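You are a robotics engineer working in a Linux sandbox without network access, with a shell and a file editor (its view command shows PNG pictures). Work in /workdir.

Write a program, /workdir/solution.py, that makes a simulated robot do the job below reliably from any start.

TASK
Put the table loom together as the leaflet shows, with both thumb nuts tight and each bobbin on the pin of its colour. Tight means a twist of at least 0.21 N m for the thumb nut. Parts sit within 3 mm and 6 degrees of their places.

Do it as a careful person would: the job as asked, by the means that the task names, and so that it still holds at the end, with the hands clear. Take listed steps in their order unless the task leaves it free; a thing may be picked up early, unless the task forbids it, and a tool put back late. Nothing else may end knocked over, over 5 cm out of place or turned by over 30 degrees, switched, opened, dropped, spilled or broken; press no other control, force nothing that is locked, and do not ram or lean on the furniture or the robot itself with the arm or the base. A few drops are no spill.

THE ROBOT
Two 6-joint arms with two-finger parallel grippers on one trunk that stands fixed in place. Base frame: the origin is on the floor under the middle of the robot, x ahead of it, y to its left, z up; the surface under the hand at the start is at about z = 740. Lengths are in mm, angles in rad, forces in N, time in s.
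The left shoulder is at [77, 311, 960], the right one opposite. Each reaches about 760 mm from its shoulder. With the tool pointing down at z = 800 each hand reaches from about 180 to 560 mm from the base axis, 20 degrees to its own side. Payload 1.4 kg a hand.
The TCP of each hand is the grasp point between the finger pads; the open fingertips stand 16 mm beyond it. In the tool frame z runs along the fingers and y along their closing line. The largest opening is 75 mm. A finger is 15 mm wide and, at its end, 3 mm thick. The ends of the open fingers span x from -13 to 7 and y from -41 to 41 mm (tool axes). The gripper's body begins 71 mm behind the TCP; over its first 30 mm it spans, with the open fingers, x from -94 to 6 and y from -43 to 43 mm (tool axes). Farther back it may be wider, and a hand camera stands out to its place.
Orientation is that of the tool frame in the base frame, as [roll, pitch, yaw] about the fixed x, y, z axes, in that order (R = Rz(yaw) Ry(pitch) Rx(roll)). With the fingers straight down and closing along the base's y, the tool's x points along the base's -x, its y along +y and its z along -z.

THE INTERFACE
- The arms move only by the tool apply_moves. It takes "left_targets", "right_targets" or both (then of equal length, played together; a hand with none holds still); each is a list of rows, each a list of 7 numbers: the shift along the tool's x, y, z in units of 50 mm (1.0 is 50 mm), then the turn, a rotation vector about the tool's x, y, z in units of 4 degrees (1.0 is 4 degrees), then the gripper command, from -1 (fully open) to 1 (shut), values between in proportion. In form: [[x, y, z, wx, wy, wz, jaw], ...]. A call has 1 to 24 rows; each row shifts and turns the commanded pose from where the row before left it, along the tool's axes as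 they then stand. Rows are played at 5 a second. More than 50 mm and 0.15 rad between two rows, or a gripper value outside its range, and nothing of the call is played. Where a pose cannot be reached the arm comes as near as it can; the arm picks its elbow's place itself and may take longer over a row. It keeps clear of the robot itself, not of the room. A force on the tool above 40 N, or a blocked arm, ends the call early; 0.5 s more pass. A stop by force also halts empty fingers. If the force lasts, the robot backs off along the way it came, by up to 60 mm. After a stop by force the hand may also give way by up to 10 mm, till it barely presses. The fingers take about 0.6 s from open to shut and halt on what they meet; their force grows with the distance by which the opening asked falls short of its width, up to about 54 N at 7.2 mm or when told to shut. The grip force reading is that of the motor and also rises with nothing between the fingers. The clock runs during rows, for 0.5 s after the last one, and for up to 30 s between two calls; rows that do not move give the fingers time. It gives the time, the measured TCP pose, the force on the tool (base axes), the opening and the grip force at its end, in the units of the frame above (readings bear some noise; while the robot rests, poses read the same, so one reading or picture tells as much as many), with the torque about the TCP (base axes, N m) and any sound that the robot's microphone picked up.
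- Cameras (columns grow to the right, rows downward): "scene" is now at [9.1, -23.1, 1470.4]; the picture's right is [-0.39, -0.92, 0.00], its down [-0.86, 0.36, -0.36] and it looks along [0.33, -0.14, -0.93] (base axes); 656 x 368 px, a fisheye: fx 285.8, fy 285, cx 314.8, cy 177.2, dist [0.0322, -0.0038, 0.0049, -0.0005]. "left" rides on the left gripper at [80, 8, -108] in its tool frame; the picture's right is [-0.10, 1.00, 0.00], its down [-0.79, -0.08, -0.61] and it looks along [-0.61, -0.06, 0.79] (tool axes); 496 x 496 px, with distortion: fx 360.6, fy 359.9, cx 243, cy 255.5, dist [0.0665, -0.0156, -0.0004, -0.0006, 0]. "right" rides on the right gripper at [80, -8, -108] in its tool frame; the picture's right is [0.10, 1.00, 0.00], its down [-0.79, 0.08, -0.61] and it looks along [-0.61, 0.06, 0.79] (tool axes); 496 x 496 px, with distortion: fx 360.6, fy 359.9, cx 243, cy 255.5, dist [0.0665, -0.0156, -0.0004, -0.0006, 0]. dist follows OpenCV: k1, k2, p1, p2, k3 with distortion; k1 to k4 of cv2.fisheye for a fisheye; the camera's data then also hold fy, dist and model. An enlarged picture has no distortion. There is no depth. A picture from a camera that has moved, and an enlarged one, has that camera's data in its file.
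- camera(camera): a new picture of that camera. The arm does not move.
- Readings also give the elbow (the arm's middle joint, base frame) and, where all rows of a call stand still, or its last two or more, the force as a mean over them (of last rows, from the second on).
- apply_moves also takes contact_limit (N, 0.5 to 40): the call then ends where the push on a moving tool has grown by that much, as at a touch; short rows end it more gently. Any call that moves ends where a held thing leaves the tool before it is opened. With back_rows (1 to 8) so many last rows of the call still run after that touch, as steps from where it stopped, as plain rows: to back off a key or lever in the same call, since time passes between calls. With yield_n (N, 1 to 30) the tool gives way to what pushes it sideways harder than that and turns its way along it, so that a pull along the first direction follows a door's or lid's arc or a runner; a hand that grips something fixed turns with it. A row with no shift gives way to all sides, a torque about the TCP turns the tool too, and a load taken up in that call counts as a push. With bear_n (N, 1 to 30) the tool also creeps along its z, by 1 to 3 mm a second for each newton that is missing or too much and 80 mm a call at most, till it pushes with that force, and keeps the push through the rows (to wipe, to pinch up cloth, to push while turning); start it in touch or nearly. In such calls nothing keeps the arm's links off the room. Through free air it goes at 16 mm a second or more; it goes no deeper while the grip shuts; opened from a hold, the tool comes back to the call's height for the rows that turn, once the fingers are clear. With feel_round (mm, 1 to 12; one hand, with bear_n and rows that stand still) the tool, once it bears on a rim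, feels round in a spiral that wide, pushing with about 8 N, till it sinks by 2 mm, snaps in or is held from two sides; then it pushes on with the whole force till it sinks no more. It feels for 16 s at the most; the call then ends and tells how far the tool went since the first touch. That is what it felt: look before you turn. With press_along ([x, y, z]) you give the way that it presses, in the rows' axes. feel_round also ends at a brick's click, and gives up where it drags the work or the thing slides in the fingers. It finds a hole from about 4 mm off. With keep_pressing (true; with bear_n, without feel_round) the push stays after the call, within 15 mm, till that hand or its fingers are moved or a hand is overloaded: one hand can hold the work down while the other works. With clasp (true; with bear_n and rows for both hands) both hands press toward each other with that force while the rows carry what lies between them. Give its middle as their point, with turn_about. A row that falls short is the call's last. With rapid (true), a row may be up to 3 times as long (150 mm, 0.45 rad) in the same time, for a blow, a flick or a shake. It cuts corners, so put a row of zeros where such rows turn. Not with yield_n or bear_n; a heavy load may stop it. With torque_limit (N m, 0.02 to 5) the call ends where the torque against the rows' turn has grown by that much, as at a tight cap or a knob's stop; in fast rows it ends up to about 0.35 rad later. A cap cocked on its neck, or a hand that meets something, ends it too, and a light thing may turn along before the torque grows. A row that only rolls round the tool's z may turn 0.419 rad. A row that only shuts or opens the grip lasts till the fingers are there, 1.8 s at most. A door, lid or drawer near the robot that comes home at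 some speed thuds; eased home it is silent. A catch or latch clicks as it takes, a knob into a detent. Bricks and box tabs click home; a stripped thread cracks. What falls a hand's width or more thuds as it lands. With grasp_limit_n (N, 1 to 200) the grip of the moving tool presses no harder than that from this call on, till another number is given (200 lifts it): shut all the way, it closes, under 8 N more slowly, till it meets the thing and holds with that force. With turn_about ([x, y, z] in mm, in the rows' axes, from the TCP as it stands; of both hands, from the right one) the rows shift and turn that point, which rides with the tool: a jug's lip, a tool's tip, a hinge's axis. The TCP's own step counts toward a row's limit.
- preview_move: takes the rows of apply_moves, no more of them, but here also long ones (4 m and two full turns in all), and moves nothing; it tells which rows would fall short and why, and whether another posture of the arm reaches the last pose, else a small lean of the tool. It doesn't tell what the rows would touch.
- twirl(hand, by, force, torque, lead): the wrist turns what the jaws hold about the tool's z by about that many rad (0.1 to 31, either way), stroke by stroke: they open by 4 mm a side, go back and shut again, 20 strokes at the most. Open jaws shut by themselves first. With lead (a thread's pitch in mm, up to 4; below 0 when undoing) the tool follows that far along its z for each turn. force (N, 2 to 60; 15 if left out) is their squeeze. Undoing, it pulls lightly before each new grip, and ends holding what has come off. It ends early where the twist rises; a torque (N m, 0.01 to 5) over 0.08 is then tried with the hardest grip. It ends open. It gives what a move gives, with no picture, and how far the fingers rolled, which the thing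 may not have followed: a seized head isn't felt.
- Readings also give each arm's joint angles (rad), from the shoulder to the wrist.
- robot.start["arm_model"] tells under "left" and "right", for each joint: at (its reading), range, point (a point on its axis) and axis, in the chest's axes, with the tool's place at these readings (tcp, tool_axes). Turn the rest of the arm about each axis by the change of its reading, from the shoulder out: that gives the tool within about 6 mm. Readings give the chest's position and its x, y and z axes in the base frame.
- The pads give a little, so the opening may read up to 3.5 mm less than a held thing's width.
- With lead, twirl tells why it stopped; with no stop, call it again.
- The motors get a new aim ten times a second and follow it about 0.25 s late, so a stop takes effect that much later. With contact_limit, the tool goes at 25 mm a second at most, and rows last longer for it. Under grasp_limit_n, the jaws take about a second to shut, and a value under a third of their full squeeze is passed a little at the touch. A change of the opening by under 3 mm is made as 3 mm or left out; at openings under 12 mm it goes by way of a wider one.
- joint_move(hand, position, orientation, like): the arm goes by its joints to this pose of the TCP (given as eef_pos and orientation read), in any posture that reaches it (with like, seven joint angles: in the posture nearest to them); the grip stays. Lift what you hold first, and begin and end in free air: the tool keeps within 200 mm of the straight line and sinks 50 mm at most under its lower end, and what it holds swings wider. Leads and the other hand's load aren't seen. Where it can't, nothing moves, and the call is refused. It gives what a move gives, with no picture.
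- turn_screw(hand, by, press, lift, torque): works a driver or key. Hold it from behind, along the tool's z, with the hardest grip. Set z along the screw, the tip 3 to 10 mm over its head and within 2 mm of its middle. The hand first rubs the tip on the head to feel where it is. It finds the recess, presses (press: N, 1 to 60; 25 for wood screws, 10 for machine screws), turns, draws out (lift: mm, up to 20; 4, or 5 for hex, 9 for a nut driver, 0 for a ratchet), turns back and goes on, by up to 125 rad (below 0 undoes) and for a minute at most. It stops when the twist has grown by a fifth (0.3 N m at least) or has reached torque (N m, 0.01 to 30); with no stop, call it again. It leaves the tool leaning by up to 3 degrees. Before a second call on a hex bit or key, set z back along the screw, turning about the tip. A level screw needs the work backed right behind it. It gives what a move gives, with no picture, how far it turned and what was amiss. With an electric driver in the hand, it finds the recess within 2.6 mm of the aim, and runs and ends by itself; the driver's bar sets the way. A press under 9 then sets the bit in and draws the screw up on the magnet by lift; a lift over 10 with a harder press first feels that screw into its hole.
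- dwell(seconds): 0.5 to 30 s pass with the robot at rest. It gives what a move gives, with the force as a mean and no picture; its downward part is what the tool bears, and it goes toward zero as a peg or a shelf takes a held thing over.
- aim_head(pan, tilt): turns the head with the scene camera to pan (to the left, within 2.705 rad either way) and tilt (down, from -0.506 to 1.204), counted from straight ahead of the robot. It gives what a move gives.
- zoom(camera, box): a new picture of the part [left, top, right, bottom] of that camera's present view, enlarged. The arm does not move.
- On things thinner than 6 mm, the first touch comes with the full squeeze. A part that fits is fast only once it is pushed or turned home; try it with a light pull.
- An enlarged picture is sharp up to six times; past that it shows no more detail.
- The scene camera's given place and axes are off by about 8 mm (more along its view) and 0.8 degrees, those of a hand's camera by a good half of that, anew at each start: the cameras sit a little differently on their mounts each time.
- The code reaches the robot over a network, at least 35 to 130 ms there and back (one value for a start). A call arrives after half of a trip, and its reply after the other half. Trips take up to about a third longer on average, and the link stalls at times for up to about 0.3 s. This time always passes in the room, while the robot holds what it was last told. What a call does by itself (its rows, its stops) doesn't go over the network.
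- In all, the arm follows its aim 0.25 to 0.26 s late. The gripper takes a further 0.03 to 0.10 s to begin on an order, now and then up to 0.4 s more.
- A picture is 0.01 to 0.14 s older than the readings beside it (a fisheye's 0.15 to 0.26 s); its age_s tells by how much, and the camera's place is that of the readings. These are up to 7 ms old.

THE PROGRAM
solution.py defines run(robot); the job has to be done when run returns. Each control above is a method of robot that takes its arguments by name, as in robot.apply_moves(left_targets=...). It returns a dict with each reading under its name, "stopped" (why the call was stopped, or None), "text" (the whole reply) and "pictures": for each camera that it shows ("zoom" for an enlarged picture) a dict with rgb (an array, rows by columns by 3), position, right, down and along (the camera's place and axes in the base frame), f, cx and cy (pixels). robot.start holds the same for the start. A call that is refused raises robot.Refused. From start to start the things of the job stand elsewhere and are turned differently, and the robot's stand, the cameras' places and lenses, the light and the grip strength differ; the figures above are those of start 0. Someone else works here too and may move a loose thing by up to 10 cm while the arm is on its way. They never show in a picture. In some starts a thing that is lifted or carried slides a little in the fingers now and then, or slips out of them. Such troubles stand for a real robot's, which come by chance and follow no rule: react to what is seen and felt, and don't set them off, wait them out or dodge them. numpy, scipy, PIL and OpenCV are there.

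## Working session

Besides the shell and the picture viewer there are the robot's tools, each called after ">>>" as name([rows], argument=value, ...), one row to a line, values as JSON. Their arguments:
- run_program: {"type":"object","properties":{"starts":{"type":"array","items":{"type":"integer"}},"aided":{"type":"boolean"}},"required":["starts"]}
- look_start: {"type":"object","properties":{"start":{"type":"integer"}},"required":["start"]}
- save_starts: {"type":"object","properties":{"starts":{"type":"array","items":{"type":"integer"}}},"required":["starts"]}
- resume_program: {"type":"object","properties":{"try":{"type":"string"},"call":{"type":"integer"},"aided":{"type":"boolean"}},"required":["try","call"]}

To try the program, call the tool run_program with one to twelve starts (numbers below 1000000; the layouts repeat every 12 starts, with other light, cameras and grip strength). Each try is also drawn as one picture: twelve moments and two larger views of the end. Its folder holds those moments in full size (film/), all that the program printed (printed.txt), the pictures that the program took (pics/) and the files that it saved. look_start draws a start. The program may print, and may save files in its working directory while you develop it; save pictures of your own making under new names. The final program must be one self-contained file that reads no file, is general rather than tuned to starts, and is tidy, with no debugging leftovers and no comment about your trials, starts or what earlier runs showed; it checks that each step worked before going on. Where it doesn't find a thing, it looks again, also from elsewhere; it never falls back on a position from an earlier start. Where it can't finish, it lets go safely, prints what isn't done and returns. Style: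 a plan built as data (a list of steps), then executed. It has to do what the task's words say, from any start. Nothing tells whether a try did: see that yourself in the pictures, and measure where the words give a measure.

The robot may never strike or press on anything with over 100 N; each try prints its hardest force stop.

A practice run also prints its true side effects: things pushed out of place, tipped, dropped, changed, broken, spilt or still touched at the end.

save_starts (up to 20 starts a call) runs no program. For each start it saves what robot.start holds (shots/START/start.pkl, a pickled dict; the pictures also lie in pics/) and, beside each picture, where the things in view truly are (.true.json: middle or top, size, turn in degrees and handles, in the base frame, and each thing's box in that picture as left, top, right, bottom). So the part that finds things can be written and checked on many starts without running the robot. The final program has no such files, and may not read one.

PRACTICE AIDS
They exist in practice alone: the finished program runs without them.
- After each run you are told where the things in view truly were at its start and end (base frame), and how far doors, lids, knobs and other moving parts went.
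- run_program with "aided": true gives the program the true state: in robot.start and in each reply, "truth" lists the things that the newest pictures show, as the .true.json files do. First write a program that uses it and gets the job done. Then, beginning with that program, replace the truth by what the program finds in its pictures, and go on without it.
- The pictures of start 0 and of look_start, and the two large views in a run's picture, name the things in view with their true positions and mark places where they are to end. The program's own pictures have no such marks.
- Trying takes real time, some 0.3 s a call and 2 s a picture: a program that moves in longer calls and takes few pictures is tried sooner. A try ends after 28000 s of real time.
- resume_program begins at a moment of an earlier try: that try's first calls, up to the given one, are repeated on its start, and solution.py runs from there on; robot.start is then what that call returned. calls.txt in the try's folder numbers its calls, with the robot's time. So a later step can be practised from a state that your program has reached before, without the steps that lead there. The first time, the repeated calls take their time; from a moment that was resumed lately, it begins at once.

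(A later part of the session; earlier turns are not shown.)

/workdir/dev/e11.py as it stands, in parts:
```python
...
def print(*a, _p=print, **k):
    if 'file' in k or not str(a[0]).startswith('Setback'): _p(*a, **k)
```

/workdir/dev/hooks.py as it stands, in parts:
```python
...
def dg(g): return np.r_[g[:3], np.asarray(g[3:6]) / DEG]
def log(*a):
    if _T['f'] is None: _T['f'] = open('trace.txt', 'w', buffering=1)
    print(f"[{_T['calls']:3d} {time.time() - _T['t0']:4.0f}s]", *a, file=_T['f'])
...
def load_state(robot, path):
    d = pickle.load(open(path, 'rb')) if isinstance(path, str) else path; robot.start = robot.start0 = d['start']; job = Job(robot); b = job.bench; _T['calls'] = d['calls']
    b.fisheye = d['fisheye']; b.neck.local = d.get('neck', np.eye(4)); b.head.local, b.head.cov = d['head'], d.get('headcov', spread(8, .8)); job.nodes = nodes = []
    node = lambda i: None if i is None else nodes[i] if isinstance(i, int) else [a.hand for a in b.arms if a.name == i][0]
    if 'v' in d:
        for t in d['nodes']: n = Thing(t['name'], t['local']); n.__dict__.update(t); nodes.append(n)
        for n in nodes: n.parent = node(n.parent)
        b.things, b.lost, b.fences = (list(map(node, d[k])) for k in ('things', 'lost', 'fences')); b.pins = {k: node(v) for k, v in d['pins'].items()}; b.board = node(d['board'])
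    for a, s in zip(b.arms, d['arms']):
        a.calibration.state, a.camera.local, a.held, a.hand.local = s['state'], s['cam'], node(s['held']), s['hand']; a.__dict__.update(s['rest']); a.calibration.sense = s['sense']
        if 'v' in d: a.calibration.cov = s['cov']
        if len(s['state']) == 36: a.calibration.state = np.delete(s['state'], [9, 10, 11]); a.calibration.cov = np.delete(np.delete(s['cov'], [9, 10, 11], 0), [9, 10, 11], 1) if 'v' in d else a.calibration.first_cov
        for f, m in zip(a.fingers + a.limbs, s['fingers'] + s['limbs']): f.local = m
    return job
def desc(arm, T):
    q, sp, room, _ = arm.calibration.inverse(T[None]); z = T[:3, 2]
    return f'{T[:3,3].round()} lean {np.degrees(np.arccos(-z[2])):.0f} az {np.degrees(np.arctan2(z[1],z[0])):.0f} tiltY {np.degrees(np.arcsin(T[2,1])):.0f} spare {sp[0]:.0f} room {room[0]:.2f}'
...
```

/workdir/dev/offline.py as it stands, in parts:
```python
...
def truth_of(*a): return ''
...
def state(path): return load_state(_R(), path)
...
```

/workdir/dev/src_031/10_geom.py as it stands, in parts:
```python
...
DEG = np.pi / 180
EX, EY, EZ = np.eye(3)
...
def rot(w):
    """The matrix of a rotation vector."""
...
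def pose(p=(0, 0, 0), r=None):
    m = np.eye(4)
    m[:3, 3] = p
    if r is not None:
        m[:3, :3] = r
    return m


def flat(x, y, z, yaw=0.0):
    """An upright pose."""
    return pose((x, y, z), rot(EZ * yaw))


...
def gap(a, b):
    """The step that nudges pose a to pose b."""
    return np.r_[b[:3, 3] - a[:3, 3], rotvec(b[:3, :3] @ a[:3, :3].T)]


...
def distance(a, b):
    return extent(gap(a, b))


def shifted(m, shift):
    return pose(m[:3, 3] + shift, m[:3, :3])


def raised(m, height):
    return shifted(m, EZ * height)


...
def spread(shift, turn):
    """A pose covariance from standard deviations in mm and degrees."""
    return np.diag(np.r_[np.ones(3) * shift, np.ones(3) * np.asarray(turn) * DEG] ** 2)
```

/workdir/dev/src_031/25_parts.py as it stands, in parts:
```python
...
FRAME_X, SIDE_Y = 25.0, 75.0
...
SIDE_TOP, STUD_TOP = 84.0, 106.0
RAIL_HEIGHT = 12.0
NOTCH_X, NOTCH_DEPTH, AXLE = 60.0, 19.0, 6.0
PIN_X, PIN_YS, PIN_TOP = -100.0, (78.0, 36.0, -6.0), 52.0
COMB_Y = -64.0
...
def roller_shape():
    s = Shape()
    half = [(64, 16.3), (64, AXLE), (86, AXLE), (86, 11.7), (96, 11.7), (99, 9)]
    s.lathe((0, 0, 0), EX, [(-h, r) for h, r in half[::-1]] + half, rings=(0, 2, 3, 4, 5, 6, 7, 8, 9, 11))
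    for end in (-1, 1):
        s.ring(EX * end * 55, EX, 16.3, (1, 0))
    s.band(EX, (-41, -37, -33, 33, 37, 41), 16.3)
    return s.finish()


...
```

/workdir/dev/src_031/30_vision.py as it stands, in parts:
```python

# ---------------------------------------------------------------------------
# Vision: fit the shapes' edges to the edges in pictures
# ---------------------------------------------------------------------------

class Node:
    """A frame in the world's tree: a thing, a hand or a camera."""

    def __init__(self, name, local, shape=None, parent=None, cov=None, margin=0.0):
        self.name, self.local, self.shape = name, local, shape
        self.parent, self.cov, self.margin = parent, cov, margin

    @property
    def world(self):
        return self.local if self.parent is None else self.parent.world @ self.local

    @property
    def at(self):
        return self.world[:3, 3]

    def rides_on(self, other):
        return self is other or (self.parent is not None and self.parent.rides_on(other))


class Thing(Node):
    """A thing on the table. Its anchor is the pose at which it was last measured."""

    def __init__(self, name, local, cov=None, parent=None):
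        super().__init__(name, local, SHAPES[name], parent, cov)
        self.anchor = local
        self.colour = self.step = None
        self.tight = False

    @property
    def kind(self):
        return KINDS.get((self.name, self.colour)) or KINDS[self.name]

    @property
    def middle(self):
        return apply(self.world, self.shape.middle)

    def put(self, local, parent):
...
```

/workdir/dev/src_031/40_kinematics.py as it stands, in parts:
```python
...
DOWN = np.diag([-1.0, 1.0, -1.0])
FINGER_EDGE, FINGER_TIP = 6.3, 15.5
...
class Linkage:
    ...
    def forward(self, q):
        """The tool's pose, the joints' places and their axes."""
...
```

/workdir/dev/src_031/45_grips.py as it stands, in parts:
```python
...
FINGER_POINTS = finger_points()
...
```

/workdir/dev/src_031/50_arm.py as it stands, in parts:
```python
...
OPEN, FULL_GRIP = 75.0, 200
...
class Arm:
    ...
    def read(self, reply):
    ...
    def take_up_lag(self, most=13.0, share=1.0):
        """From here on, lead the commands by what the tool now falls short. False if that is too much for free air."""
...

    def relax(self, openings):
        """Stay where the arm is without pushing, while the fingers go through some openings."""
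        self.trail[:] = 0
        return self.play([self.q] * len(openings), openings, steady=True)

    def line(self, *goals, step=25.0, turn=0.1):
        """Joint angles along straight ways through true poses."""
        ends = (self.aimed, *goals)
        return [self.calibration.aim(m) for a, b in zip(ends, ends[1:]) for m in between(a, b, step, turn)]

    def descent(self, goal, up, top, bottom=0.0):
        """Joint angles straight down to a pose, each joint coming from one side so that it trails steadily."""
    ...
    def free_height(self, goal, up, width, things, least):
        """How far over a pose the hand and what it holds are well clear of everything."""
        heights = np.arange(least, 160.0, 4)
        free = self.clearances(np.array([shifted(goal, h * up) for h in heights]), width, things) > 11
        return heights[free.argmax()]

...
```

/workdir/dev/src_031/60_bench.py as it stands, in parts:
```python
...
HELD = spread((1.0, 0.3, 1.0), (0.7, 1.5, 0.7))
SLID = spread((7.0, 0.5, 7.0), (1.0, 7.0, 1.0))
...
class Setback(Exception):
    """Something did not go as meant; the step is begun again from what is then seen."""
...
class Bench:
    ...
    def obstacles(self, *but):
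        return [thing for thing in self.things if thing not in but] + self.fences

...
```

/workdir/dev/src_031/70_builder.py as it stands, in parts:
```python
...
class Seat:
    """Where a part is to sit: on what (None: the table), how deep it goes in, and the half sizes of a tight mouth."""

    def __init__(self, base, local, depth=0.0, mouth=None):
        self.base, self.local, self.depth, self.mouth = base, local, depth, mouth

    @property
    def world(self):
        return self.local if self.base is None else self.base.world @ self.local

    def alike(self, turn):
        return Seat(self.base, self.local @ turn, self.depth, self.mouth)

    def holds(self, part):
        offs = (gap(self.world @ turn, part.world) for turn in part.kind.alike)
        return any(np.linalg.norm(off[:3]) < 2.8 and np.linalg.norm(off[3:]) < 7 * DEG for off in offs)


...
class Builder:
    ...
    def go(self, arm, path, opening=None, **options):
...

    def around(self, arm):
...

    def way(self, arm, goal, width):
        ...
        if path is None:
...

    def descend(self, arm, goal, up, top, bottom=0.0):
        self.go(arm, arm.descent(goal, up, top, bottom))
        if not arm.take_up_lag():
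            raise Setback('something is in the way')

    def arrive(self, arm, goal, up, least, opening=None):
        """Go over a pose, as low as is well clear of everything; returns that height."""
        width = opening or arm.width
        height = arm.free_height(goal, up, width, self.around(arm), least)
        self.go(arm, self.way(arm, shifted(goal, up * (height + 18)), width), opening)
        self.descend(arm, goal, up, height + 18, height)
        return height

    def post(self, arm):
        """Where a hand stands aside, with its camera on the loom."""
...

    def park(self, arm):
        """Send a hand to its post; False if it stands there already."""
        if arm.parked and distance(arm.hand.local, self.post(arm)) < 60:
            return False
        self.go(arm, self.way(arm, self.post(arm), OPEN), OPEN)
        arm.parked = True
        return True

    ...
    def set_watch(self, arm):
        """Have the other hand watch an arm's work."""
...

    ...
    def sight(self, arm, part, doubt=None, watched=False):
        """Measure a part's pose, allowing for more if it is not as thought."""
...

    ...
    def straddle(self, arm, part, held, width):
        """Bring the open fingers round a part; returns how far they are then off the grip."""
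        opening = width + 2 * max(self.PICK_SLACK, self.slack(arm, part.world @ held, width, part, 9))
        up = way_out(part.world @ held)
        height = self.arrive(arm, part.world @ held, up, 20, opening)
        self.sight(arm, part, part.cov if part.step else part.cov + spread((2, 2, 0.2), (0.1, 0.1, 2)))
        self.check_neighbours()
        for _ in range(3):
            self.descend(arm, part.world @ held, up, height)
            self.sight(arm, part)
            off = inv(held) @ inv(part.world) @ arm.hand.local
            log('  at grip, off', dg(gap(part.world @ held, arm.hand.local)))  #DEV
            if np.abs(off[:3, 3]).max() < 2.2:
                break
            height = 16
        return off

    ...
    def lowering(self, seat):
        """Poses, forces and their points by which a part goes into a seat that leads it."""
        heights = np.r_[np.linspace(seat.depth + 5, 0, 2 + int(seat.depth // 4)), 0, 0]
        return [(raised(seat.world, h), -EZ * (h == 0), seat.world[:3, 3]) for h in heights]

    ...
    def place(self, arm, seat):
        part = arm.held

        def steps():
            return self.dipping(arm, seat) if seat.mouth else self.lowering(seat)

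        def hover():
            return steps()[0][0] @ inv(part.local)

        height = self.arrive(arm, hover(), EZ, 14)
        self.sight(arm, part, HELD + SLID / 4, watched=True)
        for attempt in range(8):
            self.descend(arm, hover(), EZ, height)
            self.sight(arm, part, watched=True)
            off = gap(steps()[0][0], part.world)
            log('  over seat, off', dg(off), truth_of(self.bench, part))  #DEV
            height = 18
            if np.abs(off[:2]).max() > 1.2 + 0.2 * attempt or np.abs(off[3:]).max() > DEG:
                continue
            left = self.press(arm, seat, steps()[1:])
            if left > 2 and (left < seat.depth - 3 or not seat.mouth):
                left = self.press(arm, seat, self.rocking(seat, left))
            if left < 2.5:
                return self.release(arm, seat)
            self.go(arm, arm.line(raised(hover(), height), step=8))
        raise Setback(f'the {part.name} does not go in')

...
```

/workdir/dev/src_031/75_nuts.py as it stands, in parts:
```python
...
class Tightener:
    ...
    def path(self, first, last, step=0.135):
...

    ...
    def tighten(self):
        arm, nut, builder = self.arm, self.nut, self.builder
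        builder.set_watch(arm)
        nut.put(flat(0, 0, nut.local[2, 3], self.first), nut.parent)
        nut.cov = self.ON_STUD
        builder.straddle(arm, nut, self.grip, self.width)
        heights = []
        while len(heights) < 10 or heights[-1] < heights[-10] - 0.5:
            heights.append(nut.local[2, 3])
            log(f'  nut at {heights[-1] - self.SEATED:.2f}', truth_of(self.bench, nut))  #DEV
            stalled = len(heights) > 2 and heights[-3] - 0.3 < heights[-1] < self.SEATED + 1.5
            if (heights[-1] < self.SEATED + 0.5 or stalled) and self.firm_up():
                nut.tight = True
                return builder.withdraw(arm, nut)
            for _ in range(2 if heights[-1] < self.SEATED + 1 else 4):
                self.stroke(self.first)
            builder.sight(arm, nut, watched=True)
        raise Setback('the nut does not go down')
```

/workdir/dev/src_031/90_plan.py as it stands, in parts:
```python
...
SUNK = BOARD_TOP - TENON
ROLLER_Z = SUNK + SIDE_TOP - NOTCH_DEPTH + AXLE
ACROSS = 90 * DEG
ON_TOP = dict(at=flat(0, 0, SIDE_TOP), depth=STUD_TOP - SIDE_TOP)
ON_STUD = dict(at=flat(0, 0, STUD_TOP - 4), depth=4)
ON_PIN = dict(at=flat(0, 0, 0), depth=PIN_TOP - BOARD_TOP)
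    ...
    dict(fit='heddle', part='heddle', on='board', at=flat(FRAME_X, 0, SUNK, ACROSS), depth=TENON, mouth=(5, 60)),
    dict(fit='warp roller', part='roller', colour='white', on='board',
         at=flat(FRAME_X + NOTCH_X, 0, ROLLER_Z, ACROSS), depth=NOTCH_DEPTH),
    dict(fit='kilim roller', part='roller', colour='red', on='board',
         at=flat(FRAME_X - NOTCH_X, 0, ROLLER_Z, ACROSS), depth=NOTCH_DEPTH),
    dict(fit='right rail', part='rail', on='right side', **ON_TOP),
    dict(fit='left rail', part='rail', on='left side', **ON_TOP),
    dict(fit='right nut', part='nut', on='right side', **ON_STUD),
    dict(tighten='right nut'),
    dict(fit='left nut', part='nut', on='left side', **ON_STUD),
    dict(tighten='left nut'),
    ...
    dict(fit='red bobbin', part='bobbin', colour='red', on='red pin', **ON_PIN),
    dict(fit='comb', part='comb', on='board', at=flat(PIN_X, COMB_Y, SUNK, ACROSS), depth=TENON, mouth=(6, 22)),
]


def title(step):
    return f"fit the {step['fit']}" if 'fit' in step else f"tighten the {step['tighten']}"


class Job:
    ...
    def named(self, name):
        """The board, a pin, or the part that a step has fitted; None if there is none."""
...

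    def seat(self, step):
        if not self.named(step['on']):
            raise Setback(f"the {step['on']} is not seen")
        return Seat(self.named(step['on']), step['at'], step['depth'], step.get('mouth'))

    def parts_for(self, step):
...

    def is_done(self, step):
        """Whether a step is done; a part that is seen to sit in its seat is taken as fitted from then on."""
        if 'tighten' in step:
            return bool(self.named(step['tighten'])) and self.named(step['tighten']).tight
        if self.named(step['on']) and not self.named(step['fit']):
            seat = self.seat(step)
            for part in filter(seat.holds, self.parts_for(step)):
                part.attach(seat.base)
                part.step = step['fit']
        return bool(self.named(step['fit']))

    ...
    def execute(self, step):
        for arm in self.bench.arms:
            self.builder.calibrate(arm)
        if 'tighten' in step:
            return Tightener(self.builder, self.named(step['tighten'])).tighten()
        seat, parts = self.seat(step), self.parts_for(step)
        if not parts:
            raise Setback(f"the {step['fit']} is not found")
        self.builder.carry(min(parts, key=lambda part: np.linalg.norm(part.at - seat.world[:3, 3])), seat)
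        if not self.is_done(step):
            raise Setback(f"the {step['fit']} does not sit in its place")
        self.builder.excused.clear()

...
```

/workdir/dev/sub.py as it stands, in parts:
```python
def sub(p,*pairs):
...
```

```bash
cd /workdir && cat dev/sub.py && python3 - <<'EOF'
import sys; sys.path.insert(0,'dev')
from sub import *
sub('src/50_arm.py',
('''    def relax(self, openings):''','''    def drop_lead(self):
        """In free air: end the lead, and count the commands from the readings if the two have drifted apart."""
        usual = self.link.forward(self.q + self.trail * self.FRICTION)[0]
        log('    drift', dg(gap(usual, self.command)), 'bias', dg(self.bias))  #DEV
        self.bias = np.zeros(6)
        if distance(usual, self.command) > 6:
            self.command = usual

    def relax(self, openings):'''))
sub('src/70_builder.py',
('''    """Where a part is to sit: on what (None: the table), how deep it goes in, and the half sizes of a tight mouth."""

    def __init__(self, base, local, depth=0.0, mouth=None):
        self.base, self.local, self.depth, self.mouth = base, local, depth, mouth
''','''    """Where a part is to sit: on what (None: the table), and how deep it goes in.

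    A tight mouth is given by its half sizes; slant is how far the way down to it leans to the robot's left.
    """

    def __init__(self, base, local, depth=0.0, mouth=None, slant=0.0):
        self.base, self.local, self.depth, self.mouth, self.slant = base, local, depth, mouth, slant
        self.up = EZ + slant * EY
'''),
('''self.local @ turn, self.depth, self.mouth)''','''self.local @ turn, self.depth, self.mouth, self.slant)'''),
('''    def descend(self, arm, goal, up, top, bottom=0.0):
        self.go(arm, arm.descent(goal, up, top, bottom))
        if not arm.take_up_lag():''','''    def descend(self, arm, goal, up, top, bottom=0.0, share=1.0):
        self.go(arm, arm.descent(goal, up, top, bottom))
        if not arm.take_up_lag(share=share):'''),
('''        arm.parked = True
        return True''','''        arm.drop_lead()
        arm.parked = True
        return True'''),
('''            self.descend(arm, part.world @ held, up, height)
''','''            self.descend(arm, part.world @ held, up, height, share=0.6)
'''),
('''        return [(raised(seat.world, h), -EZ * (h == 0), seat.world[:3, 3]) for h in heights]''',
'''        return [(shifted(seat.world, min(h, seat.depth) * EZ + max(h - seat.depth, 0) * seat.up), -EZ * (h == 0),
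                 seat.world[:3, 3]) for h in heights]'''),
('''        height = self.arrive(arm, hover(), EZ, 14)
        self.sight(arm, part, HELD + SLID / 4, watched=True)
        for attempt in range(8):
            self.descend(arm, hover(), EZ, height)''','''        height = self.arrive(arm, hover(), seat.up, 14)
        self.sight(arm, part, HELD + SLID / 4, watched=True)
        for attempt in range(14):
            self.descend(arm, hover(), seat.up, height, share=0.6)'''),
('''            if np.abs(off[:2]).max() > 1.2 + 0.2 * attempt or np.abs(off[3:]).max() > DEG:''',
'''            if np.abs(off[:2]).max() > min(1.2 + 0.2 * attempt, 2.4) or np.abs(off[3:]).max() > DEG:'''),
('''arm.line(raised(hover(), height), step=8))''','''arm.line(hover(), shifted(hover(), seat.up * height), step=8))'''),
)
sub('src/25_parts.py',
('''NOTCH_X, NOTCH_DEPTH, AXLE = 60.0, 19.0, 6.0
''','''NOTCH_X, NOTCH_DEPTH = 60.0, 19.0
AXLE, AXLE_Z, KNOB_END = 6.0, 69.6, 99.0
'''),
('''(96, 11.7), (99, 9)]''','''(96, 11.7), (KNOB_END, 9)]'''))
sub('src/90_plan.py',
('''ROLLER_Z = SUNK + SIDE_TOP - NOTCH_DEPTH + AXLE
ACROSS = 90 * DEG
''','''ACROSS = 90 * DEG
IN_NOTCH = dict(on='board', depth=SIDE_TOP + AXLE - AXLE_Z)
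'''),
('''    dict(fit='warp roller', part='roller', colour='white', on='board',
         at=flat(FRAME_X + NOTCH_X, 0, ROLLER_Z, ACROSS), depth=NOTCH_DEPTH),
    dict(fit='kilim roller', part='roller', colour='red', on='board',
         at=flat(FRAME_X - NOTCH_X, 0, ROLLER_Z, ACROSS), depth=NOTCH_DEPTH),
''','''    dict(fit='warp roller', part='roller', colour='white', at=flat(FRAME_X + NOTCH_X, 0, SUNK + AXLE_Z, ACROSS), **IN_NOTCH),
    dict(fit='kilim roller', part='roller', colour='red', at=flat(FRAME_X - NOTCH_X, 0, SUNK + AXLE_Z, ACROSS), **IN_NOTCH),
'''),
('''on='right side', **ON_STUD''','''on='right side', slant=-0.25, **ON_STUD'''),
('''on='left side', **ON_STUD''','''on='left side', slant=0.25, **ON_STUD'''),
('''mouth=(6, 22)),
]''','''mouth=(6, 22)),
    dict(centre='warp roller'),
    dict(centre='kilim roller'),
]'''),
('''    return f"fit the {step['fit']}" if 'fit' in step else f"tighten the {step['tighten']}"
''','''    return '{} the {}'.format(*next(iter(step.items())))
'''),
('''step['depth'], step.get('mouth'))''','''step['depth'], step.get('mouth'), step.get('slant', 0))'''),
('''        if 'tighten' in step:
            return bool(self.named(step['tighten'])) and self.named(step['tighten']).tight
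''','''        if 'fit' not in step:
            part = self.named(step.get('tighten') or step['centre'])
            return bool(part) and part.checked
'''),
('''        seat, parts = self.seat(step), self.parts_for(step)
''','''        if 'centre' in step:
            return Centrer(self.builder, self.named(step['centre'])).centre()
        seat, parts = self.seat(step), self.parts_for(step)
'''))
sub('src/30_vision.py',('''        self.tight = False
''','''        self.checked = False    # a nut is tight, a roller in the middle of its play
'''))
sub('src/75_nuts.py',('nut.tight = True','nut.checked = True'))
open('src/80_rollers.py','w').write('''

# ---------------------------------------------------------------------------
# Centring a roller, which creeps along its axle while the nuts are turned
# ---------------------------------------------------------------------------

class Centrer:
    PLAY = spread((0.5, 4, 0.2), (0.15, 0.15, 0.5))
    NEAR_ENOUGH = 1.5
    TIPS = np.vstack([FINGER_POINTS[FINGER_POINTS[:, 2] > -12] * (1, side, 1) for side in (-1, 1)])

    def __init__(self, builder, roller):
        self.builder, self.bench, self.roller = builder, builder.bench, roller

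    def offset(self, arm):
        """How far the roller is seen to lie to the left of the board's middle."""
        self.builder.sight(arm, self.roller, self.PLAY, watched=True)
        log(f'  roller at {self.roller.local[1, 3]:.2f}', truth_of(self.bench, self.roller))  #DEV
        return self.roller.local[1, 3]

    def easiest_poke(self, out):
        """The arm and tool pose at which shut fingertips touch the centred roller's end that faces a direction."""
        face, tools = self.roller.at + out * (KNOB_END - abs(self.roller.local[1, 3])), []
        for bearing, lean, roll in itertools.product(range(-90, 91, 10), range(15, 91, 15), range(0, 360, 30)):
            axes = rot(EZ * bearing * DEG) @ rot(-EY * lean * DEG) @ DOWN @ rot(EZ * roll * DEG)
            tip = self.TIPS[(self.TIPS @ axes.T @ out).argmin()]
            if tip[2] == FINGER_TIP:
                tools.append(pose(face - axes @ tip, axes))
        tools, arms = np.array(tools), self.bench.arms
        prices = np.array([[arm.prices(shift + tools, np.zeros(len(tools)), 3.0, self.bench.obstacles(self.roller), 24)
                            for shift in (0, pose(out * 35) - np.eye(4))] for arm in arms]).sum(1)
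        prices += 2 * (1 + tools[:, :3, 2] @ out)
        if not np.isfinite(prices.min()):
            raise Setback("no hand gets at the roller's end")
        i, j = np.unravel_index(prices.argmin(), prices.shape)
        log(f'  poke {prices.min():.1f} {arms[i].name}', desc(arms[i], tools[j]), 'x', tools[j][:3, 0])  #DEV
        return arms[i], tools[j]

    def nudge(self, offset):
        """Push the roller back by an offset, in steps that shrink with what is left of it."""
        builder, out = self.builder, np.sign(offset) * self.bench.board.world[:3, 1]
        arm, goal = self.easiest_poke(out)
        builder.set_watch(arm)
        height = builder.arrive(arm, goal, out, 16, opening=0.0)
        self.offset(arm)
        builder.descend(arm, goal, out, height, abs(offset) + 3)
        for _ in range(10):
            left = np.sign(offset) * self.offset(arm)
            ahead = (arm.hand.at - goal[:3, 3]) @ out
            log('  poke off', dg(gap(goal, arm.hand.local)))  #DEV
            if left < 0.6 or ahead < -3:
                break
            builder.go(arm, arm.line(shifted(arm.aimed, -out * max(0.7, 0.6 * max(left, ahead)))))
        builder.go(arm, arm.line(shifted(arm.aimed, out * height), step=6))
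        return arm

    def centre(self):
        arm = self.bench.arms[0]
        for _ in range(4):
            offset = self.offset(arm)
            if abs(offset) < self.NEAR_ENOUGH:
                self.roller.checked = True
                return
            arm = self.nudge(offset)
        raise Setback('the roller does not stay in the middle')
''')
sub('src/70_builder.py',('''        width = opening or arm.width
''','''        width = arm.width if opening is None else opening
'''))
EOF
grep -n "tight\b" src/*.py dev/*.py | head -20; cat dev/e11.py; cat build.py
```

```text
def sub(p,*pairs):
    p=p if p.startswith('/') else '/workdir/'+p
    s=open(p).read()
    for a,b in pairs:
        assert s.count(a)==1,(p,a,s.count(a))
        s=s.replace(a,b)
    open(p,'w').write(s)
def between(p,a,b,new):
    """replace from the start of a up to (not including) b"""
    p=p if p.startswith('/') else '/workdir/'+p
    s=open(p).read(); assert s.count(a)==1,(a,s.count(a)); i=s.index(a); j=len(s) if b is None else s.index(b,i+len(a))
    open(p,'w').write(s[:i]+new+s[j:])
src/30_vision.py:33:        self.checked = False    # a nut is tight, a roller in the middle of its play
src/70_builder.py:10:    A tight mouth is given by its half sizes; slant is how far the way down to it leans to the robot's left.
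src/70_builder.py:42:    # Into a tight mouth: shift along, across and up; share of the tilt along and across; yaw; force along, across, down.
src/70_builder.py:285:        """Poses, forces and their points by which a part enters a tight mouth.
dev/e11.py:6:    except Exception: log(traceback.format_exc()); self.nut.tight = True
_tighten = Tightener.tighten
def _safe(self):
    import traceback
    try: _tighten(self)
    except (Setback, self.bench.robot.Refused): raise
    except Exception: log(traceback.format_exc()); self.nut.tight = True
Tightener.tighten = _safe
Job.TRIES = 5
def print(*a, _p=print, **k):
    if 'file' in k or not str(a[0]).startswith('Setback'): _p(*a, **k)
"""python3 build.py [final | dev [experiment file]]"""
import glob, sys
text = ''.join(open(f).read() for f in sorted(glob.glob('/workdir/src/*.py')))
if sys.argv[1] == 'final':
    text = ''.join(l for l in text.splitlines(True) if not l.rstrip().endswith('#DEV'))
else:
    text += open('/workdir/dev/hooks.py').read() + ''.join(open(f).read() for f in sys.argv[2:])
compile(text, 'solution.py', 'exec')
open('/workdir/solution.py', 'w').write(text)
```

```bash
cd /workdir && python3 - <<'EOF'
import sys; sys.path.insert(0,'dev')
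from sub import *
sub('src/70_builder.py',('''        width = arm.width if opening is None else opening
''','''        width = opening or arm.width
'''),
('''arm.line(hover(), shifted(hover(), seat.up * height), step=8))''','''arm.line(shifted(hover(), seat.up * height), step=8))'''),
('''        self.go(arm, self.way(arm, self.post(arm), OPEN), OPEN)
        arm.drop_lead()''','''        path = self.way(arm, self.post(arm), OPEN)
        self.go(arm, path, np.where(np.arange(len(path)) < len(path) // 2, arm.opening, OPEN))
        arm.drop_lead()'''))
sub('src/80_rollers.py',('''        height = builder.arrive(arm, goal, out, 16, opening=0.0)
''','''        builder.go(arm, [arm.aim] * 3, 0.0)
        height = builder.arrive(arm, goal, out, 16)
'''))
sub('dev/hooks.py',("n.__dict__.update(t); nodes.append(n)","n.__dict__.update(t); n.checked = t.get('checked', t.get('tight')); nodes.append(n)"))
sub('dev/e11.py',('self.nut.tight','self.nut.checked'))
EOF
cat > /tmp/pk.py <<'EOF'
exec(open('/workdir/dev/offline.py').read())
def log(*a): print('     ',*a)
for k in sys.argv[1:]:
    run=f'/workdir/runs/031_start{k}'
    p=sorted(glob.glob(run+'/state_*.pkl'),key=lambda p:int(p.split('_')[-1][:-4]))[-1]
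    job=state(p); B=job.builder; print(k, job.bench.board.at)
    for n in ('warp roller','kilim roller'):
        for s in (1,-1):
            c=Centrer(B,job.named(n)); r=c.roller; r.local=r.local.copy(); r.local[1,3]=2.5*s; out=s*job.bench.board.world[:3,1]; t=time.time()
            try:
                arm,goal=c.easiest_poke(out); arm.width=0
                h=arm.free_height(goal,out,0,B.around(arm),16); path=B.way(arm,shifted(goal,out*(h+18)),0)
                print('        ',n,s,'height',h,'path',len(path),f'{time.time()-t:.1f}s')
            except Setback as e: print('        ',n,s,'SETBACK',e)
EOF
python3 /tmp/pk.py 48 51 52 53 58 | cut -c1-150
```

```text
48 [582.72 -68.7  740.07]
        poke 1.3 left [664.  47. 818.] lean 75 az -60 tiltY 29 spare 65 room 0.77 x [ 0.32  0.44 -0.84]
         warp roller 1 height 16.0 path 20 0.8s
        poke 1.3 right [ 665. -184.  822.] lean 60 az 60 tiltY -26 spare 62 room 0.71 x [ 0.22 -0.63 -0.75]
         warp roller -1 height 16.0 path 14 0.2s
        poke 1.0 left [546.  47. 820.] lean 60 az -80 tiltY 26 spare 107 room 0.64 x [ 0.42  0.51 -0.75]
         kilim roller 1 height 16.0 path 14 0.3s
        poke 1.0 right [ 548. -184.  820.] lean 60 az 80 tiltY 0 spare 87 room 0.51 x [-0.09 -0.49 -0.87]
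         kilim roller -1 height 16.0 path 12 0.3s
51 [583.68  29.29 740.05]
        poke 1.3 left [666. 144. 822.] lean 60 az -60 tiltY 26 spare 60 room 0.75 x [ 0.22  0.63 -0.75]
         warp roller 1 height 16.0 path 14 0.2s
        poke 1.3 right [665. -86. 821.] lean 60 az 60 tiltY -49 spare 70 room 0.52 x [ 0.62 -0.65 -0.43]
         warp roller -1 height 16.0 path 15 0.2s
        poke 1.0 left [549. 145. 820.] lean 60 az -80 tiltY 0 spare 93 room 0.53 x [-0.09  0.49 -0.87]
         kilim roller 1 height 16.0 path 13 0.3s
        poke 1.0 right [547. -86. 820.] lean 60 az 80 tiltY -26 spare 117 room 0.58 x [ 0.42 -0.51 -0.75]
         kilim roller -1 height 16.0 path 13 0.3s
52 [ 585.31 -120.71  740.02]
        poke 1.4 left [665.  -6. 821.] lean 60 az -60 tiltY 49 spare 47 room 0.65 x [ 0.62  0.65 -0.43]
         warp roller 1 height 16.0 path 16 0.2s
        poke 1.3 right [ 664. -235.  822.] lean 60 az 50 tiltY -26 spare 82 room 0.79 x [ 0.1  -0.65 -0.75]
         warp roller -1 height 16.0 path 15 0.2s
        poke 0.9 left [548.  -5. 820.] lean 60 az -80 tiltY 26 spare 102 room 0.71 x [ 0.42  0.51 -0.75]
         kilim roller 1 height 16.0 path 15 0.4s
        poke 1.1 right [ 548. -235.  824.] lean 45 az 70 tiltY 0 spare 91 room 0.80 x [-0.24 -0.66 -0.71]
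         kilim roller -1 height 16.0 path 11 0.3s
53 [ 584.99 -121.95  739.93]
        poke 1.3 left [666.  -7. 818.] lean 75 az -60 tiltY 29 spare 60 room 0.87 x [ 0.32  0.44 -0.84]
         warp roller 1 height 16.0 path 19 0.8s
        poke 1.3 right [ 664. -236.  822.] lean 60 az 50 tiltY -26 spare 81 room 0.78 x [ 0.1  -0.65 -0.75]
         warp roller -1 height 16.0 path 14 0.2s
        poke 0.9 left [548.  -6. 820.] lean 60 az -80 tiltY 26 spare 103 room 0.72 x [ 0.42  0.51 -0.75]
         kilim roller 1 height 16.0 path 14 0.3s
        poke 1.1 right [ 547. -237.  820.] lean 60 az 70 tiltY 0 spare 112 room 0.53 x [-0.17 -0.47 -0.87]
         kilim roller -1 height 16.0 path 11 0.3s
58 [583.22 -19.13 740.09]
        poke 1.3 left [664.  96. 821.] lean 60 az -60 tiltY 49 spare 76 room 0.51 x [ 0.62  0.65 -0.43]
         warp roller 1 height 16.0 path 15 0.2s
        poke 1.3 right [ 666. -134.  822.] lean 60 az 60 tiltY -26 spare 60 room 0.77 x [ 0.22 -0.63 -0.75]
         warp roller -1 height 16.0 path 14 0.2s
        poke 1.0 left [549.  97. 820.] lean 60 az -80 tiltY 0 spare 97 room 0.58 x [-0.09  0.49 -0.87]
         kilim roller 1 height 16.0 path 13 0.3s
        poke 1.0 right [ 549. -135.  820.] lean 60 az 80 tiltY 0 spare 95 room 0.54 x [-0.09 -0.49 -0.87]
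         kilim roller -1 height 16.0 path 12 0.3s
```

```bash
cd /workdir && cat > dev/e14.py <<'EOF'
Centrer.NEAR_ENOUGH = 0.9
EOF
python3 build.py dev dev/e11.py dev/e14.py && rm -rf dev/src_032 && cp -r src dev/src_032
```

```text
(no output)
```

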